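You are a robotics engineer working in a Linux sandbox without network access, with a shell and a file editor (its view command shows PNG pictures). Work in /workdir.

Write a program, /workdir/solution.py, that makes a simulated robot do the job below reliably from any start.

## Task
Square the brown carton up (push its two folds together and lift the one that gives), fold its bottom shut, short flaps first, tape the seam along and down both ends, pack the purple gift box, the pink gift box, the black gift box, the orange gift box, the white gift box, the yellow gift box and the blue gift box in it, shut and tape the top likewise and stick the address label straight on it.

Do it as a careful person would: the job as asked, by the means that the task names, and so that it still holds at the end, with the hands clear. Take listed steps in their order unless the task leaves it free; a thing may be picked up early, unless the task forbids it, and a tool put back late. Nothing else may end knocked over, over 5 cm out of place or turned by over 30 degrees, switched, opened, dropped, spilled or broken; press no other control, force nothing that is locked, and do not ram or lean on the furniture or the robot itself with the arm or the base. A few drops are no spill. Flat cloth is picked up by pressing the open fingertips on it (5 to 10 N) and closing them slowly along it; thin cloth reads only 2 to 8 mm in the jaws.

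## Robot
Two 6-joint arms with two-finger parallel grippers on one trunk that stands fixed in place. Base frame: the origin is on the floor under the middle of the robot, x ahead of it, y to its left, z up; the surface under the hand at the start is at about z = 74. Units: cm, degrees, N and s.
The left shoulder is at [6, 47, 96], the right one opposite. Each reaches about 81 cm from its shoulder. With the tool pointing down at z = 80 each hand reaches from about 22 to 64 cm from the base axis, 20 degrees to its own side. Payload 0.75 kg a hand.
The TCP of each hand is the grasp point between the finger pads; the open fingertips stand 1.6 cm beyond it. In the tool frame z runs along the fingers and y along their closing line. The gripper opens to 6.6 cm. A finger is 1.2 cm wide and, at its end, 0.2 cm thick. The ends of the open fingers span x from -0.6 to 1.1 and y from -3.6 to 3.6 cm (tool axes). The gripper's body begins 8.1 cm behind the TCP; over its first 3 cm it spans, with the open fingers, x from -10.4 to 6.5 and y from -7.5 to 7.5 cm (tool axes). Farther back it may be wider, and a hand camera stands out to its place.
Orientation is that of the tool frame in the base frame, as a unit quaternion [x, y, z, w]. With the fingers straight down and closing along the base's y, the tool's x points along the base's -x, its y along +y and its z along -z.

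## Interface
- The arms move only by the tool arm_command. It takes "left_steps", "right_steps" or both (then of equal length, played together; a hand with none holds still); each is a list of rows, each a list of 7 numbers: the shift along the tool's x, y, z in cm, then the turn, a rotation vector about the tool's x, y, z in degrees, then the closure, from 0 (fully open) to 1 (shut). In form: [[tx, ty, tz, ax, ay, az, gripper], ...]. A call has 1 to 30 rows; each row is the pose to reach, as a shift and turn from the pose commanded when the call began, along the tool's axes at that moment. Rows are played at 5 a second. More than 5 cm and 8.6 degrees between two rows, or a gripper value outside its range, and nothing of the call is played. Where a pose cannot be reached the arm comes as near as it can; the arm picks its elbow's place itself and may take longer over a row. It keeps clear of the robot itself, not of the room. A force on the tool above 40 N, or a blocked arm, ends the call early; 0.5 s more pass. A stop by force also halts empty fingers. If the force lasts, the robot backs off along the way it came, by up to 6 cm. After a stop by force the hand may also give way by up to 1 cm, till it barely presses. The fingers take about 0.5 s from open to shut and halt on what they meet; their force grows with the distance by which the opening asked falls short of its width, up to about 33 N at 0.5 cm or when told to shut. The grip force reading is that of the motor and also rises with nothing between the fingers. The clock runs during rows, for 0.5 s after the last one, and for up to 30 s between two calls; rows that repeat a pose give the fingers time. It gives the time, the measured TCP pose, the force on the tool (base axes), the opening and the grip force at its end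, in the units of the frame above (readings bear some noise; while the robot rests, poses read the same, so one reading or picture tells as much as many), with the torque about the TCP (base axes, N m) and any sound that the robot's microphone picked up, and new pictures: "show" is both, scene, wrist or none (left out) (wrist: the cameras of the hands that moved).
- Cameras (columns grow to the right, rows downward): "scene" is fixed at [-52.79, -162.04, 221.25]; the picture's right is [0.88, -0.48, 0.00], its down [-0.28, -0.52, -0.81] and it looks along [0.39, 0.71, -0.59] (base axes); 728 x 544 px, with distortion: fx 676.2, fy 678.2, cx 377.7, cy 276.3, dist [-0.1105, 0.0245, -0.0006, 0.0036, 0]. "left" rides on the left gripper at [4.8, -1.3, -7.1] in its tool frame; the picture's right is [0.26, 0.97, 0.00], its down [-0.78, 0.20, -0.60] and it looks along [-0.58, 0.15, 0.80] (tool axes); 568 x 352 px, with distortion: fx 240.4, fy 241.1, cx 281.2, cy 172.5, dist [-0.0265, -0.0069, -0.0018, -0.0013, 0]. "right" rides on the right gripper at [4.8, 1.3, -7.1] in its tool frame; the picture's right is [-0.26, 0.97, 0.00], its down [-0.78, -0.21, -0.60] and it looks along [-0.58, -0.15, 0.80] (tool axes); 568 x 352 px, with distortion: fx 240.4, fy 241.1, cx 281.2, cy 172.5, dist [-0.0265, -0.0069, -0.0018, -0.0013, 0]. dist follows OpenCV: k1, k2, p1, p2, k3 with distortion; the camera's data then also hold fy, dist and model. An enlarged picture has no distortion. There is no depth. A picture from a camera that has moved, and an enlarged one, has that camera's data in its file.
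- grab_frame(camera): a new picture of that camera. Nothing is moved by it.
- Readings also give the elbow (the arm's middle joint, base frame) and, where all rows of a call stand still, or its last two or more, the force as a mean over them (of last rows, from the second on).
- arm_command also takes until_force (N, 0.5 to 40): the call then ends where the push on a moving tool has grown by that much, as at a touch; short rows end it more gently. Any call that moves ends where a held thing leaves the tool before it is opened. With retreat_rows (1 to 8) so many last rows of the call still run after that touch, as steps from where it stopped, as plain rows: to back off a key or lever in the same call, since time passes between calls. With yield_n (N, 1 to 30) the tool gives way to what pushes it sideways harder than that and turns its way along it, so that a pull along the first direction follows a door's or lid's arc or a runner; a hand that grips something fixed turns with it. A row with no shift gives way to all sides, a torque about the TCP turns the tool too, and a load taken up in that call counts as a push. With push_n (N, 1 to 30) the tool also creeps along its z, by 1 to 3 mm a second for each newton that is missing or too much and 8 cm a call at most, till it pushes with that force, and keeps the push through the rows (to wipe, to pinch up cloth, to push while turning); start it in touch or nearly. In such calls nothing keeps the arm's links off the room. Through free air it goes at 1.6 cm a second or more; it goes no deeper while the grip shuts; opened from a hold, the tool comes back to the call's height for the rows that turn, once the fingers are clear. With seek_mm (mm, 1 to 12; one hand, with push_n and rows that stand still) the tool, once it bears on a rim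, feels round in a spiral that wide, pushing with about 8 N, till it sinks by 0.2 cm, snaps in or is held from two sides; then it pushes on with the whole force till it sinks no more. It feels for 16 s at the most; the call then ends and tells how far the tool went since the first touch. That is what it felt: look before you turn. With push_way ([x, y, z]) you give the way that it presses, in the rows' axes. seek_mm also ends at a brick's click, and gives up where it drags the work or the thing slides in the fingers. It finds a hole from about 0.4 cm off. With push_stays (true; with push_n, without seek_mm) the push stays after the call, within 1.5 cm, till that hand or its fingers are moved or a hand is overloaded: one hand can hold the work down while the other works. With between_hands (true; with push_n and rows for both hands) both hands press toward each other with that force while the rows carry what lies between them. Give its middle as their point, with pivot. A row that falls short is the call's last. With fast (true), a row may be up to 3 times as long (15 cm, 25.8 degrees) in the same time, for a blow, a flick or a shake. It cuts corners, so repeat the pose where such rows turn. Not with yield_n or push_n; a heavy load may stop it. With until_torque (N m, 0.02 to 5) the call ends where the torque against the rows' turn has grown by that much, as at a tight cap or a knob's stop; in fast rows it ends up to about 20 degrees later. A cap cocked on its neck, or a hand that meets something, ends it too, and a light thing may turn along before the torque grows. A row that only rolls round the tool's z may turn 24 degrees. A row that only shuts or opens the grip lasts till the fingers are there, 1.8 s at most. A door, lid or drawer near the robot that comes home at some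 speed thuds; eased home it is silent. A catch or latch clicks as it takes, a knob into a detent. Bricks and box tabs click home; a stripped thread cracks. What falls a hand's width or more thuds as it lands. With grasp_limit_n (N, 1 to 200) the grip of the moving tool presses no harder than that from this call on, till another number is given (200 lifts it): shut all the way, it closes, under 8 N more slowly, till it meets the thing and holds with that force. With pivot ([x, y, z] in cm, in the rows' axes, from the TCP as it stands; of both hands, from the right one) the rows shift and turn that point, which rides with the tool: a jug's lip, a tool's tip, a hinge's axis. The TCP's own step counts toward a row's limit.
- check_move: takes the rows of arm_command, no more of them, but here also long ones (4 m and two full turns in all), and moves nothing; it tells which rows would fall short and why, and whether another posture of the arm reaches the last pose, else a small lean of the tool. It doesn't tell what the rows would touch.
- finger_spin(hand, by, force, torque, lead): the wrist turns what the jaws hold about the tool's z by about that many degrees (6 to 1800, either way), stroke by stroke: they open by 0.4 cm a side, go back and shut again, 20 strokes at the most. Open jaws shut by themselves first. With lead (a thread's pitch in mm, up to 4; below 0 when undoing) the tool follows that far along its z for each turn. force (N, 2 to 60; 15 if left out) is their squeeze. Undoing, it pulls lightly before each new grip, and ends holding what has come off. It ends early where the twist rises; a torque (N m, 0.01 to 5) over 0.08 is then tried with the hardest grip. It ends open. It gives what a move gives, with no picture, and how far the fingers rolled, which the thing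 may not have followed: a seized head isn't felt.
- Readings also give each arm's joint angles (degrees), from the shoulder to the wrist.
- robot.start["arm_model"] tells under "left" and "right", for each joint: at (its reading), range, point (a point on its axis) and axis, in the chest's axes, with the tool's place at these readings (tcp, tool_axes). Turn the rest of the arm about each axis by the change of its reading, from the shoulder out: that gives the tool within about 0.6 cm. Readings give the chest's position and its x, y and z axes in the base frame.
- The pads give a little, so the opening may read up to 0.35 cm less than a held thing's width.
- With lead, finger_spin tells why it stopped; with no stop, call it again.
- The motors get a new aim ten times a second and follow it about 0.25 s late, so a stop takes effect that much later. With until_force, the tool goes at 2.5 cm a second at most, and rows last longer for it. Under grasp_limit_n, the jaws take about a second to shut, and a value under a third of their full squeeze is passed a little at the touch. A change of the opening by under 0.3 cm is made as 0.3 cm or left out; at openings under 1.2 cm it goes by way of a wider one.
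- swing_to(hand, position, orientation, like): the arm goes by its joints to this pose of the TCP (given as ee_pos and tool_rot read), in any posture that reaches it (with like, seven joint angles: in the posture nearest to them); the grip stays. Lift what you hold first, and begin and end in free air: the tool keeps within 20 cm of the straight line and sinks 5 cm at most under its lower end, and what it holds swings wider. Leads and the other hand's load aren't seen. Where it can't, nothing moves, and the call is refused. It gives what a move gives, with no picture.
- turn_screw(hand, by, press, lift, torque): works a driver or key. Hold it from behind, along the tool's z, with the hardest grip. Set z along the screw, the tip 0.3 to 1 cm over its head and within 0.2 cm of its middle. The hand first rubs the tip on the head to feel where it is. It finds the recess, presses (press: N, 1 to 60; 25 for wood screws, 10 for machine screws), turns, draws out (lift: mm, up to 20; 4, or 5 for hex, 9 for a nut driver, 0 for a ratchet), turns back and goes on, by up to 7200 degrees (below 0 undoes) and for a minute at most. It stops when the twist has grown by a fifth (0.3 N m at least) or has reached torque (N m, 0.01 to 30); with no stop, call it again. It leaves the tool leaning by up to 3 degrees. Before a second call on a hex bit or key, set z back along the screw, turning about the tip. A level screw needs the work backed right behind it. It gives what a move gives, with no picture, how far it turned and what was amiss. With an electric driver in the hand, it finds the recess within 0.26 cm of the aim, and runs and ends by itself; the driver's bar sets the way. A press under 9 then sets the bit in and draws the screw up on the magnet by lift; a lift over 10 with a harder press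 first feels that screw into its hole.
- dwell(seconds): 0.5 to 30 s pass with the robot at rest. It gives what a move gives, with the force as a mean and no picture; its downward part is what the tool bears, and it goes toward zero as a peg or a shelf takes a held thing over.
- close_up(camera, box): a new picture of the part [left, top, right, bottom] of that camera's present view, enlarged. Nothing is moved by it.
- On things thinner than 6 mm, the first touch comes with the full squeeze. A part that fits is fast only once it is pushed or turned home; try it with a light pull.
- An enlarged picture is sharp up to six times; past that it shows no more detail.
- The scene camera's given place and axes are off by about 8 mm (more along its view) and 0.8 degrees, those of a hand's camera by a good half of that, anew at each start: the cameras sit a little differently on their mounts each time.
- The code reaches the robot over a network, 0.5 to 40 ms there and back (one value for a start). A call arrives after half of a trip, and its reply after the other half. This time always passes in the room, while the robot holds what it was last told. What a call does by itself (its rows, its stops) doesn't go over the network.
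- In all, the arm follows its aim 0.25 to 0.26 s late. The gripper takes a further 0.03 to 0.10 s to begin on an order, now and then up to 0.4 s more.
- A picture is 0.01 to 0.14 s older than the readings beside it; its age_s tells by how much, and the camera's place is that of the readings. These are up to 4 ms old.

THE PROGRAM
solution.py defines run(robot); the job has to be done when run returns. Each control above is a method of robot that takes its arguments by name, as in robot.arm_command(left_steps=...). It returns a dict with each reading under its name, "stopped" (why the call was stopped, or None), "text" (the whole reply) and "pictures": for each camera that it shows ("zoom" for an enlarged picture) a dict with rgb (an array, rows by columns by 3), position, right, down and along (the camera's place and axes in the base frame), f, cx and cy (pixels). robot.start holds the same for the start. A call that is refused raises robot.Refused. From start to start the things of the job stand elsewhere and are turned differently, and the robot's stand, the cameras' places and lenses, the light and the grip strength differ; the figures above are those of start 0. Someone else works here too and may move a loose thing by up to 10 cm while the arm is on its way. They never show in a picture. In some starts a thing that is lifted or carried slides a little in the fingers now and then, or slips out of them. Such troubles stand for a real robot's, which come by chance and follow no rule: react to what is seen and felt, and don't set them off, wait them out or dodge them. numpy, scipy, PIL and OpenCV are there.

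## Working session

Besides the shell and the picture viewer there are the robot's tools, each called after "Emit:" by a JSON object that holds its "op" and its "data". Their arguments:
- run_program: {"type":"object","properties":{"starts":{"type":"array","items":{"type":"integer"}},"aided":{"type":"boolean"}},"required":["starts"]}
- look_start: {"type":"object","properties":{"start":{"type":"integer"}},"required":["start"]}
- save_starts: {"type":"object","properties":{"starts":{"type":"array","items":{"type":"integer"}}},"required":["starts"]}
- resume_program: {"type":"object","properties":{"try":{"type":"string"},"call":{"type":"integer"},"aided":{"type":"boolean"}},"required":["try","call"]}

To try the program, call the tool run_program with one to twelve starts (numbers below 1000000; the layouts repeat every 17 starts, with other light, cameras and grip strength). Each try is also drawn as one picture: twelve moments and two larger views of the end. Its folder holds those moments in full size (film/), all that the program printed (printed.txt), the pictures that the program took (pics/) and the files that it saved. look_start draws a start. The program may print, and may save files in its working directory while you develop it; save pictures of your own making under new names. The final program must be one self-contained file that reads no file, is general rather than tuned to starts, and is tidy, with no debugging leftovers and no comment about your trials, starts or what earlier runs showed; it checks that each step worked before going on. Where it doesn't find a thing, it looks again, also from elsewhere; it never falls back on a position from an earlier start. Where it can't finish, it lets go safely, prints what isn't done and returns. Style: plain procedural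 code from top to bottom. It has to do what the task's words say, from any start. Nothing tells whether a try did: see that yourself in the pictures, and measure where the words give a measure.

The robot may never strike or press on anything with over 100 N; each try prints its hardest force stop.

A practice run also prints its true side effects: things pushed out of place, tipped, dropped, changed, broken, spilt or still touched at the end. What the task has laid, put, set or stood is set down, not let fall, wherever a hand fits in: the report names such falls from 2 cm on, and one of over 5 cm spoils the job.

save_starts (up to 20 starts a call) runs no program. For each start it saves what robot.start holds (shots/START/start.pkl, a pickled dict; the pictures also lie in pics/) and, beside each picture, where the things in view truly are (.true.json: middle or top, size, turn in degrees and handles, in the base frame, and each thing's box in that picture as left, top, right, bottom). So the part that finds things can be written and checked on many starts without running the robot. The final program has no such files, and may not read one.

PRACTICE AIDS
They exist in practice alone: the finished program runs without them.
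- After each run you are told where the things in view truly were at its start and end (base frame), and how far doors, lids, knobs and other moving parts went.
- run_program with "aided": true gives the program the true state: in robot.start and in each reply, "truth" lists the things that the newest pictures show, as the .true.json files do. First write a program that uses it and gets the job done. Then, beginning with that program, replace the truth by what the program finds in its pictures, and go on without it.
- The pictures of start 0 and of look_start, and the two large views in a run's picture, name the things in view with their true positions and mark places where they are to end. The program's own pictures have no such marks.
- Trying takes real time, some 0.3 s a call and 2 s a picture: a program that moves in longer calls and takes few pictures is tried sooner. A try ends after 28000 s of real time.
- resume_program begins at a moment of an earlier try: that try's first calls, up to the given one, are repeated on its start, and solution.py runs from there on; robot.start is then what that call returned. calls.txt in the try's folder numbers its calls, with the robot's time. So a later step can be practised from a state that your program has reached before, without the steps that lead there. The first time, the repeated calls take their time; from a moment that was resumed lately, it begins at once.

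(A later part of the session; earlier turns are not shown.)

```bash
cd /workdir; cat src/flaps.py src/gifts.py
```

```text
# ---------------------------------------------------------------- flaps

def on_flap(flap, angles, radii, along=0.0, side=1):
    """Places for a fingertip beside a flap at these angles: outside it (side 1) or inside (-1), `along` the carton's x or y."""
    H = carton_now() @ hinge_of(flap, angle_of("shear"))[0]
    along *= np.cross(FLAPS[flap], UP).sum()
    return [apply(H, rot_x(-angle) @ (along, -0.5 * side, radius)) for angle, radius in np.broadcast(angles, radii)]


def inward(flap):
    return carton_now()[:3, :3] @ FLAPS[flap]


def short_way(flap, rolls, last, along=0.0):
    """A shut hand folds a short flap, and on into the carton; on the way it turns from the first roll to the second."""
    angles, way = np.linspace(min(angle_of(flap), 0) - 20, last, 20), []
    for angle, place in zip(angles, on_flap(flap, angles, np.interp(angles, (20, 80), (7.0, 6.0)), along)):
        axes = tool_axes(-UP, rot_z(np.interp(angle, (35, 100), rolls)) @ inward(flap))
        way.append(put(TIP, place, turn(np.cross(inward(flap), UP), np.interp(angle, (0, 90, 165), (30, 20, -12))) @ axes))
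    return [shifted(way[0], 2 * UP - 2 * inward(flap))] + way


def back_out(way, flap):
    """The way back from a folded short flap."""
    return way[11:][::-1] + [shifted(way[11], 7 * UP - 2 * inward(flap))]


def crease_short_flaps():
    """Folds both short flaps so far in that they stay shut."""
    for attempt in range(3):
        for hand in HANDS:
            fingers(hand, 1.0)
        ways = {hand: [short_way(hand + "hand", rolls, 170) for rolls in ((0, -58), (-180, -122))] for hand in HANDS}
        left, right = set_out_both(ways, SHELL)
        move(left[1:], right[1:], cm=1.0)
        call("dwell", seconds=6)
        move(back_out(left, "lefthand"), back_out(right, "righthand"))
        expect(lefthand=92, righthand=92, shear=0)
        inspect(lefthand=(0, 110), righthand=(0, 110))
        if min(angle_of("lefthand"), angle_of("righthand")) > 84:
            return
    raise Trouble("the short flaps would not stay down")


def long_ways(flap, last=110):
    """A shut hand folds a long flap from outside, and ends bearing on it."""
    angles = np.linspace(min(angle_of(flap), 0) - 20, last, 16)
    ways = [[put(TIP, place, tool_axes(lean(rot_z(slant) @ inward(flap), slope), flip * np.cross(inward(flap), UP)))
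             for place in on_flap(flap, angles, 6.0, -2.5)] for slope, slant in ((36, 0), (44, 0), (44, 15), (44, 30), (52, 30)) for flip in (1, -1)]
    return [[shifted(way[0], 2 * UP - inward(flap))] + way for way in ways]


def holding_ways(first, along):
    """The open left hand brings the far flap down with one finger; the other one lands on the near flap."""
    ways = []
    for slope, slant, flip in [(slope, slant, flip) for slope in (48, 56) for slant in (38, 50) for flip in (1, -1)]:
        way_in = rot_z(slant) @ inward("far")
        across = np.cross(way_in, UP)
        way = [put(TIP, place + 3.45 * across, tool_axes(lean(way_in, slope), flip * across))
               for place in on_flap("far", np.linspace(first, 95, 8), 6.6, along)]
        ways.append([shifted(way[0], 3 * UP - 2 * way_in)] + way + [shifted(way[-1], -1.6 * UP)])
    return ways


def hold_both():
    """While the right hand keeps the near flap down, the left one takes over both long flaps."""
    tip, outward = apply(goal("right"), TIP), -inward("near")
    flatter = put(TIP, (*tip[:2], carton_now()[2, 3] + HALF[2] - 0.7), turn(np.cross(UP, outward), 18) @ goal("right")[:3, :3])
    move(shifted(goal("left"), 10 * UP - 5 * inward("far")), flatter)
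    expect(near=90, far=45)
    fingers("left", 0.0)
    move(left=set_out("left", holding_ways(25, 8.5) + holding_ways(25, 7.0), SHELL, gap=0.5)[1:], cm=1.0)
    expect(far=90)
    STATE["left"]["busy"] = True
    move(right=shifted(goal("right"), 10 * UP + 8 * outward))


def fold_long_flaps():
    """Folds both long flaps at once, so that the light carton stays where it is."""
    left, right = set_out_both(dict(left=long_ways("far"), right=long_ways("near")), SHELL, gap=0.8)
    move(left[1:], right[1:], cm=1.0)
    hold_both()


def fold_short_top_flaps():
    """Creases the right short flap; the left one lies on the gift boxes and has to be held. Gives the left hand's pose over it."""
    for hand in HANDS:
        fingers(hand, 1.0)
    ways = dict(left=[short_way("lefthand", (roll, roll), 96, 4.0) for roll in (45, -135, 20, -160)],
                right=[short_way("righthand", (roll, roll), 170, 3.0) for roll in (58, -58, 122, -122)])
    left, right = set_out_both(ways, ("walls", "lefthand", "righthand"), gap=0.8)
    move(left[1:], right[1:], cm=1.0)
    call("dwell", seconds=10)
    move(right=back_out(right, "righthand"))
    clamp = put(TIP, apply(left[-1], TIP), turn(inward("lefthand") + 0.5 * inward("near"), -16) @ left[-1][:3, :3])
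    move(left=[clamp, shifted(clamp, -2.2 * UP)], cm=0.7)
    expect(lefthand=98, righthand=96)
    return shifted(clamp, 12 * UP - 4 * inward("lefthand"))


def fold_top_flaps():
    """Folds the short flaps, then the near long one, which keeps them down, and last the far one."""
    for attempt in range(3):
        above = fold_short_top_flaps()
        set_out("right", long_ways("near"), SHELL, gap=0.8)
        glance(look("right"), righthand=(40, 110))
        if angle_of("righthand") > 82:
            way = set_out("right", long_ways("near"), SHELL, gap=0.8)
            if move(right=way[1:], cm=1.0):
                break
            move(right=way[::-1])
        move(left=above)
        inspect(6.0, near=(-70, 60), lefthand=(20, 110), righthand=(20, 110))
    else:
        raise Trouble("the top flaps would not go down")
    expect(near=90)
    move(left=above)
    move(left=set_out("left", long_ways("far"), SHELL, gap=0.8)[1:], cm=1.0)
    hold_both()


# ---------------------------------------------------------------- gift boxes

GIFT_SQUEEZE = 12
SLOPES = (0, -15, 15, -30, 30, -42, -52)


def lying_about(but=()):
    """The solids of the things on the table, which may hide something."""
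    return solids_at({name: place for name, place in PLACES.items() if name not in but}) + stand_solids()


def look_around(hand, point, reach, style):
    """Further views of a place: by this hand, and by the scene camera with the arms out of its way, as far as they are free."""
    views = [peek(hand, point, *style, distance=33)]
    for arm in HANDS:
        if reach > 15 and not STATE[arm]["busy"]:
            views.append(peek(arm, point, -style[0], 20, distance=40))
            stand_aside(arm, point + disc(12, 6))
    return views + [zoom(point, reach + 5)]


def find_again(hand, name, views, fallen=False):
    """Finds a thing where it was or near there; failing that it looks from elsewhere. Tells how far it has moved."""
    was, carton = PLACES[name][:2], sum((ROOM.get(part, []) for part in SHELL), [])
    for reach, style in ((2.0, None), (13, None), (13, (0, 10, 0)), (16, (70, 30, 60)), (70, (-70, 30, -60)))[2 * fallen:]:
        if style:
            views = views + look_around(hand, vec(*was, TABLE + 2), reach, style)
        if name in GIFTS:
            near = [gift for gift in GIFTS if gift in PLACES and np.hypot(*(PLACES[gift][:2] - was)) < reach + 3]
            found = find_gifts(views, near, lying_about(but=near) + carton, was, reach, fallen or len(PLACES[name]) > 3 or reach > 13)
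        else:
            found = {name: find(views, name, lying_about(but=[name]) + carton, was, reach)}
        if found.get(name) is not None:
            for thing, place in found.items():
                note(thing, place)
            return np.hypot(*(PLACES[name][:2] - was))
    raise Trouble("the %s is not to be found" % title(name))


def title(name):
    return name + " gift box" if name in GIFTS else dict(gun="tape gun", feeder="label feeder").get(name, name)


def gift_grip(slope, quarter, twist=0.0):
    """The tool's pose on a gift box, in the box's frame; the hand leans by `slope` to the side of its camera."""
    return put((0.25, 0, 0.8), (0, 0, GIFT[2] - 1.2), rot_z(90 * quarter + twist) @ rot_y(180 + slope))


def from_above(T, height):
    return [shifted(T, height * UP), T]


def grasp_ways(name, slope):
    """The ways to a gift box, along the fingers, and up with it."""
    x, y, yaw, *tipped = PLACES[name]
    ways = []
    for twist in (0, 8, -8, 16, -16):
        for quarter, turned in [(quarter, turned) for quarter in range(4) for turned in (0, 180)[:1 + len(tipped)]]:
            T = gift_pose(x, y, yaw + turned, *tipped) @ gift_grip(slope, quarter, twist)
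            ways.append([shifted(T, UP - 6 * T[:3, 2]), shifted(T, 0.5 * UP - 2.5 * T[:3, 2]), T, shifted(T, 7 * UP)])
    return ways


def held_gift(hand, expected):
    """The pose of the gift box in the tool's frame, as the hand's camera shows it; None if the hand holds none."""
    if not 3.2 < opening(hand) < 5.6:
        return None
    T, view = at(hand), look(hand)
    held = lambda x: pose((x[0], 0, x[1])) @ expected @ pose((0, 0, 0), turn(expected[1, :3], x[2]))
    numbers, _, share = fit_edges([view], lambda x: gift_at(T @ held(x)), (0, 0, 0), (0.6, 0.5, 6), (20, 12, 7, 4, 3))
    return held(numbers) if share > 0.25 else expected


def take_gift(hand, name, slope):
    """Picks the gift box up, and gives its pose in the tool's frame; None if it has been moved or does not come along."""
    fingers(hand, 0.0)
    set_out(hand, grasp_ways(name, slope), [name], gap=0.8)
    if find_again(hand, name, [look(hand)]) > 2.0:
        return None
    way = min(grasp_ways(name, slope), key=lambda way: np.linalg.norm(rotvec(goal(hand)[:3, :3].T @ way[0][:3, :3])))
    if move(**{hand: way[:3]}, cm=1.5) and lag(hand)[2] < 0.9:
        fingers(hand, 1.0, 5, grasp_limit_n=GIFT_SQUEEZE)
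        if 3.2 < opening(hand) < 5.6:
            move(**{hand: way[3]})
            K = held_gift(hand, inv(gift_grip(slope, 0)))
            if K is not None:
                STATE[hand]["held"] = np.array([(*apply(K, (x, y, z)), 1.2) for x in (-1.5, 1.5) for y in (-1.5, 1.5) for z in (1.1, 2.7)])
                STATE[hand]["gift"] = name, K
                del PLACES[name], ROOM[name]
                return K
    let_go(hand, 0.0)
    find_again(hand, name, [], fallen=True)
    return None


def let_go(hand, closure, rise=8.0):
    fingers(hand, closure)
    STATE[hand].update(held=np.zeros((0, 4)), load=None, gift=None)
    move(**{hand: shifted(goal(hand), rise * UP)}, cm=2.0)


def ways_down(hand, B):
    return [from_above(shifted(B, UP), 6)]


def setting_ways(hand, K, B, approach):
    """The tool's ways to set a gift box down at B, whichever side comes first; `approach` gives the box's, to 1 cm above."""
    return [[P @ pose((0, 0, 0), rot_z(90 * quarter)) @ inv(K) for P in way] for way in approach(hand, B) for quarter in range(4)]


def set_gift(hand, name, K, B, approach):
    """Sets the held gift box down at this pose. Tells if it stayed in the hand till then; if not, it is looked for."""
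    merit, number, way, q = rate(hand, setting_ways(hand, K, B, approach), reach=8, gap=0.8)
    if merit < -1.2:
        raise Trouble("the %s hand cannot set the %s down" % (hand, title(name)))
    STATE[hand]["halted"] = B
    travel(hand, q)
    seen = held_gift(hand, K)
    if seen is not None:
        way = [T @ K @ inv(seen) for T in way]
        if move(**{hand: way}, cm=1.5):
            T = shifted(way[-1], -lag(hand).clip(-0.5, 0.5) * (1, 1, 0))
            move(**{hand: shifted(T, -1.35 * UP)}, cm=0.6)
    kept = opening(hand) > 3.2
    let_go(hand, 0.1, 3.5)
    move(**{hand: [T for T in way[::-1] if T[2, 3] > goal(hand)[2, 3]]})
    if not kept:
        print("LOST", name)
        PLACES[name] = vec(*STATE[hand]["halted"][:2, 3], 0)
        find_again(hand, name, [], fallen=True)
    return kept


def free_spots(hand, name, busy):
    """Places on the table that are free and handy for this hand, the nearest first."""
    spots = PLAN[::8, ::8].reshape(-1, 3) + TABLE * UP
    room = ruler(blocks_but((name, "table")) + busy)(np.column_stack([spots + 6 * UP, np.full(len(spots), 3.0)])).min(0)
    out = np.linalg.norm((spots - SHOULDER[hand])[:, :2], axis=1)
    good = (room > 4.5) & (spots[:, 0] > STATE["edge"] + 5) & (out > 26) & (out < 56) & (np.abs(spots[:, 1]) < 53)
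    cost = np.linalg.norm(spots[:, :2] - PLACES[name][:2], axis=1) + 3 * np.maximum(out - 46, 0) - 3 * np.minimum(room, 7)
    return spots[good][np.argsort(cost[good])]


def hand_for(name):
    return HANDS[int(PLACES[name][1] < -0.8)]


def move_aside(name, busy):
    """Puts a gift box upright on a free and handy place, off these blocks."""
    for attempt in range(5):
        hand = hand_for(name)
        fingers(hand, 0.0)
        slope = max(SLOPES, key=lambda slope: min(rate(hand, grasp_ways(name, slope), [name], gap=0.8)[0], 0.6) - abs(slope) / 500)
        places = [vec(*spot_[:2], bearing_of(spot_ - SHOULDER[hand])) for spot_ in free_spots(hand, name, busy)[:30]]
        merit, number = rate(hand, [from_above(flat_pose(*place) @ gift_grip(slope, quarter), 7) for place in places for quarter in range(4)], [name])[:2]
        if merit < 0:
            raise Trouble("there is no room for the %s" % title(name))
        K = take_gift(hand, name, slope)
        if K is not None and set_gift(hand, name, K, flat_pose(*places[number // 4]), ways_down):
            note(name, places[number // 4])
            find_again(hand, name, [look(hand)])
            return
    raise Trouble("could not move the %s" % title(name))
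```

```bash
cd /workdir; cat src/pack.py src/label.py src/main.py src/dev.py; cat w/all.py
```

```text
# ---------------------------------------------------------------- packing

# Places in the carton, and the layer. They leave room for the right short flap to swing down.
BERTHS = ((-4.6, 3.2, 0), (-4.6, -3.2, 0), (2.0, 3.2, 0), (2.0, -3.2, 0), (-5.5, 3.2, 1), (-5.5, -3.2, 1), (-0.2, 0.0, 1))
FLOOR = 3 * BOARD - HALF[2]


def splay_ways(flap):
    """A shut hand bends a long flap outward from inside."""
    ways = []
    for slope, slant, flip in [(slope, slant, flip) for slope in (8, 14) for slant in (0, 0.2, 0.35) for flip in (1, -1)]:
        axes = tool_axes(lean(inward(flap), slope) + slant * inward("lefthand"), flip * inward("lefthand"))
        way = [put(TIP, place, axes) for place in on_flap(flap, np.linspace(22, -85, 12), 6.5, -3.0, -1)]
        ways.append([shifted(way[0], 5 * UP)] + way + [shifted(way[-1], 13 * UP)])
    return ways


def splay_long_flaps():
    """Bends both long flaps outward at once, to make room for the hands."""
    for hand in HANDS:
        fingers(hand, 1.0)
    left, right = set_out_both(dict(left=splay_ways("far"), right=splay_ways("near")), ("walls", "near", "far"), gap=0.8)
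    move(left[1:-1], right[1:-1], cm=1.0)
    call("dwell", seconds=4)
    move(left[-1], right[-1])
    expect(near=-42, far=-42)
    inspect(near=(-70, 10), far=(-70, 10))


def ways_in(hand, B):
    """A gift box's ways from over the open carton to B. It leans toward the shoulder, and slides to the left at the last."""
    C = carton_now()
    axis, beside = np.cross(UP, SHOULDER[hand] - C[:3, 3]), B[:3, 3] + 1.5 * C[:3, 0]
    places = [C[:3, 3] + 14.5 * UP, vec(*(0.6 * beside + 0.4 * C[:3, 3])[:2], C[2, 3] + 6), beside + 4.8 * UP, beside + UP, B[:3, 3] + UP]
    return [[pose(place + 0.05 * tilt * UP, turn(axis, tilt) @ B[:3, :3]) for place, tilt in zip(places, (last + more, last + more / 3, last + more / 5, last, last))]
            for last in (0, 4, 8, 12) for more in (10, 22)]


def berth_pose(name):
    x, y, layer = BERTHS[GIFTS.index(name)]
    return carton_now() @ pose((x, y, FLOOR + layer * GIFT[2]))


def packing_grip(name):
    """The hand and the slope that suit both the gift box's place and its berth best, after their merit."""
    hand = hand_for(name)
    fingers(hand, 0.2)
    stand_aside(other(hand), carton_now()[None, :3, 3])
    setting = lambda slope: rate(hand, setting_ways(hand, inv(gift_grip(slope, 0)), berth_pose(name), ways_in), reach=8, gap=0.8)[0]
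    merits = [(min(rate(hand, grasp_ways(name, slope), [name], gap=0.8)[0], 0.5) + min(setting(slope), 0.3) - abs(slope) / 300, hand, slope) for slope in SLOPES[:5]]
    return max(merits)


def lies_in(hand, name):
    """Notes how the carton has shifted, and tells if the gift box shows in its berth; if not, it is looked for on the table."""
    for bearing, tilt in ((0, 5), (60, 20), (-60, 20)):
        views = glance(peek(hand, berth_pose(name)[:3, 3], bearing, tilt, distance=34))
        B = berth_pose(name)
        model = lambda x: gift_at(shifted(B, x[:3]) @ pose((0, 0, 0), rot_z(x[3])))
        numbers, _, share = max((fit_edges(views, model, (*shift, 0), (1, 1, 0.5, 8), (12, 8, 5, 3), others=blocks_but([name])) for shift in disc(1.5, 1.5)),
                                key=lambda fit: fit[2])
        print("packed", name, numbers.round(1), round(share, 2))
        if share > 0.35:
            ROOM.update({gift: gift_at(berth_pose(gift)) for gift in GIFTS if gift not in PLACES})
            return True
    PLACES[name] = vec(*B[:2, 3], 0)
    find_again(hand, name, [], fallen=True)
    return False


def pack(name):
    for attempt in range(7):
        merit, hand, slope = packing_grip(name)
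        if merit < 0 or len(PLACES[name]) > 3:
            move_aside(name, [])
            merit, hand, slope = packing_grip(name)
        K = take_gift(hand, name, slope)
        if K is not None and set_gift(hand, name, K, berth_pose(name), ways_in) and lies_in(hand, name):
            return
    raise Trouble("could not pack the %s" % title(name))


def pack_all():
    splay_long_flaps()
    for name in GIFTS:
        pack(name)
    for name in GIFTS:
        del ROOM[name]
    inspect()


# ---------------------------------------------------------------- the label

# Its frame: at the end that the feeder offers, with x along it.
LABEL, NIP, LABEL_Y = vec(11.4, 7.6), 1.5, 3.7


def label_solids(L, bends):
    """The label in thirds, each bent down from the one before."""
    solids = []
    for bend in bends:
        L = L @ pose((0, 0, 0), rot_y(bend))
        solids.append(block(L, (0, -LABEL[1] / 2, 0), (LABEL[0] / 3, LABEL[1] / 2, 0.02)))
        L = L @ pose((LABEL[0] / 3, 0, 0))
    return solids


def label_grip(pitch, slant, flip):
    return put(TIP, (NIP, 0, 0), tool_axes(rot_z(slant) @ lean(X, 90 - pitch), flip * UP))


def peeling_way(G):
    L = flat_pose(*PLACES["feeder"]) @ pose((0, -8.3, 7.5), rot_z(90))
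    back = shifted(L @ G, -4 * unit((L @ G)[:3, 2] * (1, 1, 0)))
    return [shifted(back, 5 * UP), back, L @ G, L @ pose((-6, 0, 1)) @ G, L @ pose((-10.5, 0, 4)) @ G, L @ pose((-9, 0, 12)) @ G]


def laying_way(G):
    """The label's far end lands first, and the fingers come down on an arc about it."""
    reach = LABEL[0] - NIP
    places = [vec(LABEL[0] / 2 - NIP - reach * np.cos(angle), LABEL_Y, TOP + reach * np.sin(angle)) for angle in np.radians((42, 32, 24, 16, 9, 5))]
    return [carton_now() @ pose(place) @ G for place in [places[0] + 3 * UP] + places]


def held_label(style):
    """The left tool's pose on the label as the cameras show it, or None if the hand holds none."""
    L = at("left") @ inv(label_grip(0, *style[1:]))
    slid = lambda x: pose((x[0], x[1], 0), rot_z(x[2]))
    model = lambda x: label_solids(L @ slid(x), (x[3], x[4], x[4] / 2))
    middle, views = apply(L, (5.7, 0, -1)), []
    for bearing, tilt in ((0, 25), (-40, 35), (40, 45)):
        views += [peek("right", middle, bearing, tilt, distance=24), zoom(middle, 14)]
        fits = [fit_edges(views, model, (0, 0, yaw, 0, 12), (0.7, 0.7, 6, 4, 8), (16, 10, 6, 4, 3, 2)) for yaw in (0, -10, 10)]
        numbers, _, share = max(fits, key=lambda fit: fit[2])
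        print("label", numbers.round(1), round(share, 2))
        if share > 0.35:
            return inv(slid(numbers)) @ label_grip(*style)
    return None


def take_label():
    """Peels the label off the feeder and brings it over the carton. Gives the left tool's pose on it."""
    styles = [(pitch, slant, flip) for slant in (0, -20, 20, -35, 35) for pitch in (22, 30, 40) for flip in (1, -1)]
    for attempt in range(5):
        fingers("left", 0.6)
        stand_aside("right", carton_now()[None, :3, 3])
        fitting = [style for style in styles if rate("left", [laying_way(label_grip(*style))], SHELL)[0] > 0.3] or styles
        merit, number, _, q = rate("left", [peeling_way(label_grip(*style)) for style in fitting], ["feeder"], reach=8, gap=1.0)
        if merit < -0.3:
            break
        G = label_grip(*fitting[number])
        travel("left", q)
        if find_again("left", "feeder", [look("left"), zoom(vec(*PLACES["feeder"][:2], TABLE + 6), 14)]) > 2.0:
            continue
        move(left=peeling_way(G)[1])
        move(left=peeling_way(G)[2], cm=1.0)
        fingers("left", 1.0, 5, grasp_limit_n=200)
        move(left=peeling_way(G)[3:], cm=1.2)
        STATE["left"]["held"] = np.array([(*apply(inv(G), (x, y, -0.55 * x)), 2.0) for x in (4, 9) for y in (-2.5, 2.5)])
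        travel("left", choose("left", [laying_way(G)], SHELL)[1])
        G = held_label(fitting[number])
        STATE["left"]["held"] = np.zeros((0, 4))
        if G is not None:
            return G
    raise Trouble("could not peel the label off")


def dab(axes, x, y, depth=0.8):
    """The way of the shut right hand onto a place of the label."""
    return [carton_now() @ put(TIP, (x, LABEL_Y + y, TOP + z), axes) for z in (3, 1, -depth)]


def press_label(axes, places):
    for x, y in places:
        way = dab(axes, x, y)
        move(right=way[:2])
        move(right=way[2], cm=0.7, hold=2)
        move(right=way[0])


def label_lies():
    """Looks whether the label lies flat and straight on the carton's top."""
    views = inspect()
    C = carton_now() @ pose((0, LABEL_Y, TOP + 0.05), rot_z(180))
    model = lambda x: label_solids(C @ pose((x[0], x[1], 0), rot_z(x[2])) @ pose((-LABEL[0] / 2, 0, 0)), (0, 0, -x[3]))
    views.append(peek("left", C[:3, 3], 40, 45, distance=22))
    fits = [fit_edges(views, model, (x, y, 0, 0), (1, 1, 5, 10), (12, 8, 5, 3, 2)) for x in (0, -1.5, 1.5) for y in (0, -1.5, 1.5)]
    numbers, _, share = max(fits, key=lambda fit: fit[2])
    print("lies", numbers.round(1), round(share, 2))
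    return share > 0.35 and abs(numbers[2]) < 10 and numbers[3] < 8


def stick_label():
    """Lays the label on the far half of the top, has the right hand keep it there while the left lets go, and presses it on."""
    G = take_label()
    move(left=laying_way(G), cm=0.7)
    fingers("right", 1.0)
    options = [tool_axes(lean(unit(Y - 0.4 * X), slope), flip * X) for slope in (25, 35, 45) for flip in (1, -1)]
    ways = [[shifted(dab(axes, 3.8, 0)[0], 3 * UP)] + dab(axes, 3.8, 2.6) + dab(axes, 0, 0) for axes in options]
    axes = carton_now()[:3, :3].T @ set_out("right", ways, SHELL)[0][:3, :3]
    press_label(axes, [(3.8, 0)])
    move(right=dab(axes, 0, 0), cm=0.8)
    fingers("left", 0.85)
    move(left=[shifted(goal("left"), rise * UP - back * inward("lefthand")) for back, rise in ((3.5, 0.7), (12, 9))], cm=1.0)
    move(right=dab(axes, 0, 0)[0])
    for attempt in range(2):
        press_label(axes, [(x, y) for x in (-3.8, 0, 3.8) for y in (0, -2.6, 2.6)])
        move(right=shifted(goal("right"), 6 * UP))
        if label_lies():
            return
        set_out("right", [dab(axes, 0, 0)[:1]])
    raise Trouble("the label does not lie flat and straight")


# ---------------------------------------------------------------- the job

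STEPS = (("find the things", survey), ("make room for the carton", lay_ready), ("square the carton up", square),
         ("stand it up", stand_up), ("fold its short bottom flaps", crease_short_flaps), ("fold its long bottom flaps", fold_long_flaps),
         ("tape its bottom", tape_shut), ("turn it over", tip_over), ("stand it on its bottom", stand_up),
         ("pack the gift boxes", pack_all), ("shut its top", fold_top_flaps), ("tape its top", tape_shut),
         ("stick the label on", stick_label))


def put_down(hand):
    """Sets down what the hand still holds, and opens it."""
    if hand == "right" and "gun" not in PLACES and "home" in GUN:
        return put_gun_back()
    if STATE[hand]["gift"]:
        name, K = STATE[hand]["gift"]
        PLACES[name] = vec(*at(hand)[:2, 3], 0)
        spot_ = free_spots(hand, name, [])[0]
        set_gift(hand, name, K, flat_pose(*spot_[:2], bearing_of(spot_ - SHOULDER[hand])), ways_down)
    let_go(hand, 0.0, 6.0)


def clear_away():
    """Leaves both hands empty and away from the work."""
    for hand in HANDS:
        for action in (put_down, lambda hand: stand_aside(hand, workplace()[None] * (1, 1, 0) + TABLE * UP)):
            try:
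                action(hand)
            except (Trouble, STATE["robot"].Refused) as trouble:
                print("While clearing the %s hand: %s" % (hand, trouble))


def run(robot):
    begin(robot)
    mount_cameras()
    furnish()
    for done, (_, step) in enumerate(STEPS):
        try:
            step()
        except (Trouble, robot.Refused) as trouble:
            print("Stopped: %s. Not done: %s." % (trouble, "; ".join(words for words, _ in STEPS[done:])))
            break
    clear_away()


import pickle, os, glob, copy
from PIL import Image
np.set_printoptions(precision=2, suppress=True, linewidth=200)
DEV = dict(n=0, log=[])
_call = call

def call(name, **arguments):
    reply = _call(name, **arguments)
    DEV["n"] += 1
    if reply.get("stopped") and name != "arm_command": print(DEV["n"], name, "stopped", reply["stopped"])
    if reply.get("truth"): DEV["truth"] = reply["truth"]
    return reply

_move = move
def move(*a, **k):
    ok = _move(*a, **k)
    r = STATE["reply"]
    for h in HANDS:
        if k.get(h) is not None and ok:
            s = STATE[h]
            DEV["log"].append((h, s["q"], posture(h, s["aim"], s["q"])[0], posture(h, at(h), s["q"])[0], s["slack"], r[h + "_wrist_force"], r[h + "_ft_torque"], DEV["n"], s["load"]))
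    return ok

def show(h, tag=""):
    r = STATE["reply"]; T = at(h); A = goal(h)
    print(DEV["n"], tag, h[0], "pos", T[:3, 3].round(1), "lag", lag(h).round(1), "rot", rotvec(T[:3, :3] @ A[:3, :3].T).round(1), "F", np.round(r[h + "_wrist_force"]), "w", r[h + "_grip_width"], "q", joints(h).round().astype(int))

def dproject(p, X):
    d = np.atleast_2d(X) - p["position"]
    z = d @ p["along"]
    x, y = d @ p["right"] / z, d @ p["down"] / z
    return np.column_stack([p["cx"] + p["f"] * x, p["cy"] + p.get("fy", p["f"]) * y])

def snap(cam, name=None, box=None):
    r = call("grab_frame", camera=cam) if box is None else call("close_up", camera=cam, box=[int(b) for b in box])
    p = next(iter(r["pictures"].values()))
    name = "%s%03d" % (name or cam[0], DEV["n"])
    Image.fromarray(p["rgb"]).save(name + ".png")
    pickle.dump(p | {"truth": r.get("truth"), "tools": {h: at(h) for h in HANDS}, "q": {h: motor_angles(h) for h in HANDS}, "w": {h: opening(h) for h in HANDS}, "slack": {h: STATE[h]["slack"] for h in HANDS}}, open(name + ".pkl", "wb"))
    return p

def dzoom(X, radius=25):
    p = DEV.get("scene") or STATE["robot"].start["pictures"]["scene"]
    u, v = dproject(p, X)[0]
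    r = radius * p["f"] / np.linalg.norm(X - p["position"])
    return snap("scene", "z", [max(0, u - r * 1.33), max(0, v - r), min(727, u + r * 1.33), min(543, v + r)])

def things():
    t = DEV.get("truth") or STATE["robot"].start["truth"]
    return t["things"] if isinstance(t, dict) else t

def truth(name):
    return next((x for x in things() if x["name"] == name), None)

def angles(X=None, radius=25):
    snap("scene") if X is None else dzoom(np.asarray(X, float), radius)
    short = lambda s: "".join(w[0] for w in s.replace("brown carton", "").replace("bottom", "B").replace("top", "T").replace("flap", "").replace("wall", "W").replace("red tape", "").split()) or "C"
    print("   ", DEV["n"], "; ".join("%s %s" % (short(x["name"]), "%d" % x["now"] if "now" in x else (x.get("centre", x.get("top")), x.get("yaw"), x.get("tilt"))) for x in sorted(things(), key=lambda x: x["name"]) if "carton" in x["name"] or "tape" in x["name"]))

_view_of = view_of
def view_of(picture, hand=None):
    v = _view_of(picture, hand)
    name = "%s%03d" % (hand[0] if hand else "S" if "dist" in picture and np.any(picture["dist"]) else "z", DEV["n"])
    if "robot" in STATE and DEV.get("save", True):
        pickle.dump(picture | {"truth": DEV.get("truth"), "q": {h: motor_angles(h) for h in HANDS}, "w": {h: opening(h) for h in HANDS}, "cal": calib()}, open(name + ".pkl", "wb"))
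        Image.fromarray(picture["rgb"]).save(name + ".png")
    v["file"] = name
    return v

def calib():
    return copy.deepcopy(dict(mount=MOUNT, shoulder=SHOULDER, offsets={h: STATE[h]["offsets"] for h in HANDS}, places=PLACES, room=ROOM, carton=CARTON, gun=GUN, held={h: STATE[h]["held"] for h in HANDS}))

def versus():
    """Found places against the truth."""
    T = {t["name"]: t for t in things()}; out = []
    for n, p in PLACES.items():
        t = next((t for k, t in T.items() if "yaw" in t and "centre" in t and (k == "brown carton" if n == "carton" else n + " gift" in k if n in GIFTS else k.endswith(n))), None)
        if t: out.append("%s %.1f %.1f %.0f" % (n[:3], p[0] - t["centre"][0], p[1] - t["centre"][1], wrap(p[2] - t["yaw"], 90 if n in GIFTS else 360)))
    print("   vs truth:", "; ".join(out))

def checkpoint(**extra):
    keep = {k: v for k, v in STATE.items() if k != "robot"}
    keep["reply"] = {k: v for k, v in keep["reply"].items() if k != "pictures"}
    pickle.dump(dict(state=keep, n=DEV["n"], truth=DEV.get("truth"), scene=DEV.get("scene") or STATE["robot"].start["pictures"]["scene"], extra=extra, cal=calib()), open("ck%d.pkl" % DEV["n"], "wb"))
    print("CHECKPOINT", DEV["n"])

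def resume(robot, run, n):
    c = pickle.load(open("/workdir/runs/%03d_start%s/ck%d.pkl" % (run, DEV.get("start") or os.getcwd().split("start")[-1], n), "rb"))
    if "state" in c: STATE.update(c["state"])
    else:
        STATE["reply"] = c["last"]
        for h in HANDS: STATE[h] = dict(q=c["q"][h], grip=c["grip"][h], load=None, slack=c["slack"][h], goal=c["goal"][h], aim=c["aim"][h])
    STATE["robot"] = robot
    for h in HANDS: STATE[h].setdefault("busy", False); STATE[h].setdefault("gift", None)
    if "cal" in c:
        for d, k in ((MOUNT, "mount"), (SHOULDER, "shoulder"), (PLACES, "places"), (ROOM, "room"), (CARTON, "carton"), (GUN, "gun")): d.update(c["cal"].get(k, {}))
    DEV.update(n=c["n"], scene=c["scene"], truth=c.get("truth"))
    return c["extra"]

def run(robot):
    try:
        trial(robot)
    except (Trouble, robot.Refused) as e:
        import traceback; print("TROUBLE", DEV["n"], e, [f.name for f in traceback.extract_tb(e.__traceback__)][2:]); checkpoint(); snap("scene"); clear_away()
    pickle.dump(DEV["log"], open("log.pkl", "wb"))
    print(" " * 2500)

def state(tag=""):
    """The carton as believed, against the truth."""
    print(tag, "believed", CARTON["numbers"].round(1))
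    angles(carton_now()[:3, 3], 28)

def start_or_resume(robot, run=None, n=None):
    if run: return resume(robot, run, n)
    begin(robot); mount_cameras(); furnish()
    STATE["scene"] = view_of(robot.start["pictures"]["scene"])
    survey(); GUN['home'] = PLACES['gun']; checkpoint()

if False:
    _roll = roll
    def roll(*places):
        for p in (places if DEV.get("slow") else [None]):
            _roll(*([p] if p else places)); C = inv(carton_now()); K0 = gun_in_tool(*GUN["seat"])
            print("  ", DEV["n"], "cmd", np.round(p or places[-1], 1), "read", (apply(C @ at("right") @ K0, ROLLER) - TOP * UP).round(1), "w", opening("right"), "left lag", (C[:3, :3] @ lag("left")).round(1))

def gifts_truth(names=GIFTS):
    C = inv(carton_now()); out = []
    for n in names:
        t = truth(n + " gift box")
        if t: out.append("%s %s y%d t%d" % (n[:3], apply(C, t["centre"]).round(1), wrap(t["yaw"] - CARTON["numbers"][2], 90), t.get("tilt", 0)))
    t = truth("brown carton inside")
    print("   in C:", "; ".join(out), t and (apply(C, t["top"]).round(1), t["yaw"]))


NAMES = "lay_ready square stand_up crease_short_flaps fold_long_flaps tape_shut tip_over stand_up pack_all fold_top_flaps tape_shut stick_label".split()
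def whole(robot, run=None, n=None, last=99):
    first = (start_or_resume(robot, run, n) or {}).get("step", 0)
    if not run: versus()
    for k, step in list(enumerate(NAMES))[first:last]:
        DEV["step"] = step
        globals()[step]()
        print("==", k, step, "t=%d" % STATE["reply"]["time_s"], end=" "); checkpoint(step=k + 1)
    if last == 99: clear_away()
    print("ALL DONE")

def trial(robot):
    whole(robot)
```

```bash
cd /workdir; cat src/setup.py; cat /tmp/g7.py
```

```text
# ---------------------------------------------------------------- setting the carton up

DIAGONAL = -50.0


def workplace():
    return vec(max(37.0, STATE["edge"] + 8.5), -3.0, DIAGONAL)


def anvil_way(F, along):
    """The left hand, half open, standing on the table behind the left fold."""
    T = F @ put(TIP, (-13.3, along, -0.2), tool_axes(lean(X, 27), -Y))
    return [shifted(T, 10 * UP), shifted(T, 2 * UP), T]


def pusher(F, along, flip, x, z, slope=12.0):
    """The open right hand with the inside of its rear finger's tip at this place of the carton's cross-section."""
    return F @ put((0.25, 3.3 * flip, 1.6), (x, along, z), tool_axes(lean(-X, slope), flip * X))


def pusher_way(F, along, flip, first=2.0, push=3.2):
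    """The right hand comes down beside the right fold, and carries it on an arc from this angle of the wall to past upright."""
    fold = lambda angle: vec(10.6 + 17 * np.cos(np.radians(angle)), 0.3 + 17 * np.sin(np.radians(angle)))
    x, z = fold(first) + (2.8, -0.2)
    way = [pusher(F, along, flip, x, z + rise, np.interp(first, (20, 120), (12, 45))) for rise in (8 if first < 8 else 4, 2, 0)]
    for angle in np.linspace(first, 100, 24):
        x, z = fold(angle) + unit((-13.4, 0.3) - fold(angle)) * np.interp(angle, (2, 30, 60, 120), (push, 0.8 * push, 1.6, 1.2))
        way.append(pusher(F, along, flip, x, z, np.interp(angle, (20, 120), (12, 45))))
    return way


def fold_places(F, ignore):
    """Where along the folds the hands have the most room, and how much."""
    options = []
    for along in (0, -2, 2, -4, 4):
        left = rate("left", [anvil_way(F, np.clip(along, -3, 3))], ignore)
        right = rate("right", [pusher_way(F, along, flip) for flip in (1, -1)], ignore)
        options.append((min(left[0], right[0]) - 0.05 * abs(along), along))
    return max(options)


def drag_ways(hand, F, G):
    """A shut hand bears on the flat carton with the back of a finger, and takes it from F to G."""
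    ways = []
    for way_in in (SIDE[hand] * X, Y, unit(Y + SIDE[hand] * X)):
        for flip in (1, -1):
            T = put(TIP, (7 - 11 * SIDE[hand], 0, -0.1), tool_axes(lean(way_in, 25), flip * way_in))
            ways.append([shifted(F @ T, 6 * UP)] + [blend(F, G, t) @ T for t in (0, 0.5, 1)] + [shifted(G @ T, 6 * UP)])
    return ways


def squaring_place():
    """The nearest place for the flat carton where it can be squared and stood up."""
    now, fixed, best = PLACES["carton"], ("carton", "table", *GIFTS, *HANDS), (-99, None)
    rim = [(x, y, z) for x in range(-12, 30, 2) for y in (-13.3, -6.5, 0, 6.5, 13.3) for z in (1, 5)]
    places = [vec(*(now[:2] + shift[:2] + 8.5 * (heading(now[2]) - heading(yaw))[:2]), yaw) for shift in disc(7.5, 1.5) for yaw in (now[2], -82, -90)]
    for place in sorted(places, key=lambda place: np.linalg.norm((place - now) / (1, 1, 4))):
        G, cost = flat_pose(*place), 0.2 * far_off(place) + 0.03 * np.linalg.norm((place - now) / (1, 1, 4))
        merit = min(ruler(blocks_but(fixed))(np.column_stack([apply(G, rim), np.zeros(len(rim))])).min() / 2, 0.8)
        if merit - cost > best[0]:
            merit = min(merit, fold_places(G, fixed)[0])
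        if merit - cost > best[0]:
            merit = min(merit, rate("left", standing_ways(carton_pose(*place), workplace()), fixed)[0])
        best = max(best, (merit - cost, place), key=lambda item: item[0])
    return best[1]


def make_room(place):
    """Moves the gift boxes that lie where the hands or the carton will have to be, or that the carton would hide."""
    F, G, W = flat_pose(*PLACES["carton"]), flat_pose(*place), flat_pose(*workplace())
    busy = [block(G, (-22, -6.5, 0), (35, 6.5, 9)), block(W, (-14.5, -11, 0), (14.5, 11, 9)), block(W @ pose((0, 0, 0), rot_z(-40)), (-14.5, -11, 0), (14.5, 11, 9))]
    if far_off(place):
        busy += [block(blend(F, G, t), (-12, -13.5, 0), (29, 13.5, 9)) for t in (0.5, 1)]
    busy.append(block(np.eye(4), (40, -20, TABLE), (80, 16, TABLE + 9)))
    for name in sorted(GIFTS, key=lambda name: -np.hypot(*(PLACES[name] - PLACES["carton"])[:2])):
        if ruler(busy)(vec(*PLACES[name][:2], TABLE + 2, 3.3)[None]).min() < 0:
            move_aside(name, busy)


def far_off(place):
    return np.hypot(*(place - PLACES["carton"])[:2]) > 1.4 or abs(place[2] - PLACES["carton"][2]) > 4


def find_flat():
    F = flat_pose(*PLACES["carton"])
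    find_again("left", "carton", [peek(hand, apply(F, (x, 0, 1)), tilt=10) for hand, x in zip(HANDS, (-8, 25))] + [zoom(apply(F, (8, 0, 0)), 24)])


def lay_ready():
    """Slides the flat carton to where there is room to square it."""
    find_flat()
    place = squaring_place()
    for attempt in range(3):
        make_room(place)
        if not far_off(place):
            return
        for hand in HANDS:
            fingers(hand, 1.0)
        F, G = flat_pose(*PLACES["carton"]), flat_pose(*place)
        left, right = set_out_both({hand: drag_ways(hand, F, G) for hand in HANDS}, ("carton", "table"))
        move(left[1:], right[1:], cm=1.0)
        note("carton", place)
        find_flat()


def break_folds(F, along, flip, height, firm):
    """Pushes the flat carton's folds together with this force and lifts the right one a little.
    Gives the rest of the hand's way; None if no fold gave."""
    beside = pusher_way(F, along, flip)[2]
    land("right", shifted(beside, -1.3 * UP))
    rise = np.clip(at("right")[2, 3] - beside[2, 3] + height, -0.7, 0.7)
    move(right=shifted(beside, rise * UP), cm=0.5)
    for push in np.arange(2.0, 5.0, 0.4):
        way = [shifted(T, rise * UP) for T in pusher_way(F, along, flip, push=push)]
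        if not move(right=way[3], cm=0.7) or np.hypot(*STATE["reply"]["right_wrist_force"][:2]) > firm:
            break
    pressed = lag("right") @ F[:3, 0]
    if move(right=way[4:12]) and lag("right") @ F[:3, 0] < pressed + 0.3:
        return way[12:]
    move(right=way[10:1:-1])
    move(right=way[0])
    return None


def press_over(F, way):
    """Carries the right fold on till the walls lean as far as they go, and keeps them so till the creases have yielded."""
    move(right=way)
    for _ in range(5):
        if lag("right")[2] < 0.7:
            move(right=shifted(goal("right"), F[:3, :3] @ (-0.3, 0, -1.0)), cm=0.7)
    call("dwell", seconds=15)
    move(right=[shifted(way[-1], F[:3, :3] @ shift) for shift in ((0, 0, 0), (4, 0, 2), (9, 0, 6), (12, 0, 10))], cm=1.5)


def square():
    """Pushes the carton's two folds together till the right one rises, and so far over that it springs back to square."""
    expect(place=PLACES.pop("carton"), shear=88.0)
    del ROOM["carton"]
    for attempt in range(5):
        F, angle, ignore = flat_pose(*CARTON["numbers"][:3]), max(2.0, 90 - angle_of("shear")), (*SHELL, "table")
        fingers("left", 0.5)
        fingers("right", 0.0)
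        along = fold_places(F, (*ignore, *HANDS))[1]
        left = set_out("left", [anvil_way(F, np.clip(along, -3, 3))], (*ignore, "right"), gap=1.0)
        flip = max((1, -1), key=lambda flip: rate("right", [pusher_way(F, along, flip, angle)], (*ignore, "left"), gap=1.0)[0])
        way = set_out("right", [pusher_way(F, along, flip, angle)], (*ignore, "left"), gap=1.0)
        move(left[1], way[1])
        land("left", left[2])
        if angle < 8:
            way = break_folds(F, along, flip, 0.7 - 0.12 * attempt, 26 + 1.5 * attempt)
        else:
            move(right=way[2:4], cm=0.7)
            way = way[4:]
        if way:
            press_over(F, way)
        move(left=[shifted(goal("left"), F[:3, :3] @ shift) for shift in ((-1.5, 0, 2), (-6, 0, 16))])
        expect(place=(*apply(F, (5, 0, 0))[:2], CARTON["numbers"][2]), shear=0.0)
        inspect(7.0, [dict(CARTON, numbers=numbers) for numbers in varied(CARTON["numbers"], 3, (20, 40, 88))], shear=(-20, 88))
        if abs(angle_of("shear")) < 9:
            return
    raise Trouble("the carton would not stay square")


def standing_way(C, S, flip, slant):
    """The left hand takes the upper long flap of the lying carton C and swings it up till it stands at S."""
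    G = pose((-4.5, HALF[1], 11.2), tool_axes(rot_y(-slant) @ -UP, flip * Y))
    first = C @ pose(G[:3, 3], rot_x(-12) @ G[:3, :3])
    last = S @ pose(G[:3, 3], rot_x(-11) @ G[:3, :3])
    back = shifted(first, -6 * (C @ G)[:3, 2])
    way = [shifted(back, 6 * UP), back, first]
    for t in np.linspace(0, 1, 7):
        T, tilts = blend(first, last, t), np.radians(89 * t + vec(0, 4, 8))
        way.append(pose((*T[:2, 3], TABLE + 2 + (17.2 * np.cos(tilts) + (11.5 + S[2, 3] - TABLE) * np.sin(tilts)).max()), T[:3, :3]))
    return way + [shifted(S @ G, -0.3 * UP)]


def standing_ways(C, place):
    return [standing_way(C, upright_pose(*place), flip, slant) for slant in (25, 40, 55, 10) for flip in (1, -1)]


def stand_up():
    """Stands the lying carton up at the workplace, with the flaps that face the robot on top."""
    for attempt in range(4):
        fingers("left", 0.0)
        stand_aside("right", upright_pose(*workplace())[None, :3, 3])
        way = set_out("left", standing_ways(carton_now(), workplace()), SHELL)
        move(left=way[1])
        move(left=way[2], cm=1.5)
        fingers("left", 1.0, 6, grasp_limit_n=200)
        move(left=way[3:], cm=1.5, degrees=4)
        fingers("left", 0.5)
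        move(left=shifted(goal("left"), 7 * UP - 4 * goal("left")[:3, 2]))
        before = dict(CARTON)
        CARTON["lying"] = False
        expect(place=workplace())
        inspect(4.0, [before])
        if not CARTON["lying"]:
            return set_straight()
    raise Trouble("could not stand the carton up")


def set_straight():
    """Takes the standing carton by its near long flap, and draws it to the workplace if it is off."""
    for attempt in range(3):
        off = CARTON["numbers"][:3] - workplace()
        if np.hypot(*off[:2]) < 2.0 and abs(off[2]) < 6:
            return
        C, S = carton_now(), upright_pose(*workplace())
        grips = [hinge_of("near")[0] @ pose((0, 0, 0), rot_x(-angle_of("near"))) @ pose((0, 0, 6.8), tool_axes(lean(X, slant), flip * Y))
                 for slant in (0, 20, -20, 35, -35) for flip in (1, -1)]
        fingers("right", 0.3)
        stand_aside("left", S[None, :3, 3])
        way = set_out("right", [[C @ G @ pose((0, 0, -6))] + [blend(C, S, t) @ G for t in (0, 0.33, 0.66, 1)] for G in grips], SHELL)
        move(right=way[1], cm=1.5)
        fingers("right", 1.0, 5, grasp_limit_n=200)
        move(right=way[2:], cm=1.0, degrees=3)
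        fingers("right", 0.5)
        move(right=goal("right") @ pose((0, 0, -7)))
        expect(place=workplace())
        inspect(4.0)


def tipping_way(hand, C, L, flip, swing_):
    """A shut hand presses the back of a finger on an end wall, and rolls the carton from C onto its far wall, at L."""
    way_in = SIDE[hand] * X
    hold = lambda gap: put((0.25, flip * 0.2, 1.6), vec(0, -5.3, 0.3) - way_in * (HALF[0] + 0.3 + gap),
                           rot_x(swing_) @ tool_axes(lean(way_in, 28), flip * way_in))
    way = [shifted(C @ hold(3), 4 * UP), C @ hold(2), C @ hold(-0.8)]
    for t in np.linspace(0, 1, 10):
        B = blend(C, pose(L[:3, 3], L[:3, :3] @ rot_x(90)), t) @ pose((0, 0, 0), rot_x(-90 * t))
        low = apply(B, [(0, y, z) for y in (-8.9, 8.9) for z in (-13.7, 5.2)])[:, 2].min()
        way.append(shifted(B, (TABLE + 1.5 - low) * UP) @ hold(-0.8))
    return way + [L @ hold(-0.8), L @ hold(2), shifted(L @ hold(3), 8 * UP)]


def tip_over():
    """Rolls the carton between both hands from its open top onto its side, with that top toward the robot."""
    place = vec(workplace()[0] + 4, -3, -90)
    for attempt in range(4):
        C, L = carton_now(), flat_pose(*place, TABLE + HALF[1] + BOARD) @ pose((0, 0, 0), rot_x(-90))
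        for hand in HANDS:
            fingers(hand, 1.0)
        left, right = set_out_both({hand: [tipping_way(hand, C, L, flip, swing_) for swing_ in (60, 50) for flip in (1, -1)] for hand in HANDS}, SHELL)
        move(left[1], right[1], hold=2)
        move(left[2], right[2], cm=1.0)
        move(left[3:-3], right[3:-3], cm=2.0, degrees=4)
        move(left[-3:-1], right[-3:-1], cm=1.0)
        move(left[-1], right[-1])
        before = dict(CARTON)
        CARTON.update(lying=True, bottom=True, taped=False)
        expect(place=place, shear=0, **dict.fromkeys(FLAPS, 0))
        inspect(4.0, [before])
        if CARTON["lying"]:
            return
    raise Trouble("could not turn the carton over")
import sys, glob, os; sys.path[:0] = ['/workdir', '/workdir/w']
import numpy as np, cv2, solution as S, ov
from solution import *
def triples(d):
    f = {os.path.basename(p)[:-4] for p in glob.glob('/workdir/runs/%s/[lrz]*.pkl' % d)}
    return [n for n in range(100, 700) if {"r%03d" % n, "l%03d" % (n + 1), "z%03d" % (n + 2)} <= f]
for d in sys.argv[1:]:
    tr = triples(d)
    for k in range(0, len(tr), 5)[:2]:
        ov.load(d, "r%03d" % tr[k + 1]); seat = np.array(GUN["seat"]); out = []
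        for n in tr[k:k + 5]:
            vs = [ov.load(d, "%s%03d" % (c, n + j)) for j, c in enumerate("rlz")]; T = at("right"); z = vs[2]
            th = z["truth"]["things"] if isinstance(z["truth"], dict) else z["truth"]
            g = [x for x in th if "gun" in x["name"]]
            model = lambda x: gun_solids(T @ gun_in_tool(*x))
            tilt = lambda x: np.degrees(np.arccos((T @ gun_in_tool(*x))[2, 2]))
            x, e, sh = fit_edges(vs[1:], model, (seat[0], 0.8, 1.2, 0, 0), (8, .3, .3, 1, 1), (16, 10, 6, 4, 3, 2), others=blocks_but(["gun"]))
            y = max((fit_edges(vs, model, (dr, .25, 1, 0, 0), (10, 1, 1, 2, 3), (24, 16, 10, 6, 4, 3, 2), others=blocks_but(["gun"])) for dr in (seat[0], seat[0] - 12, seat[0] + 12)), key=lambda f: f[2])[0]
            out.append("%+.0f/%+.0f e%.2f s%.1f" % (tilt(y) - g[0]["tilt"], tilt(x) - g[0]["tilt"], e[0], sh) if g else "-")
        print(d[-7:], z["eye"][:3, 3].round(), " | ".join(out))
```

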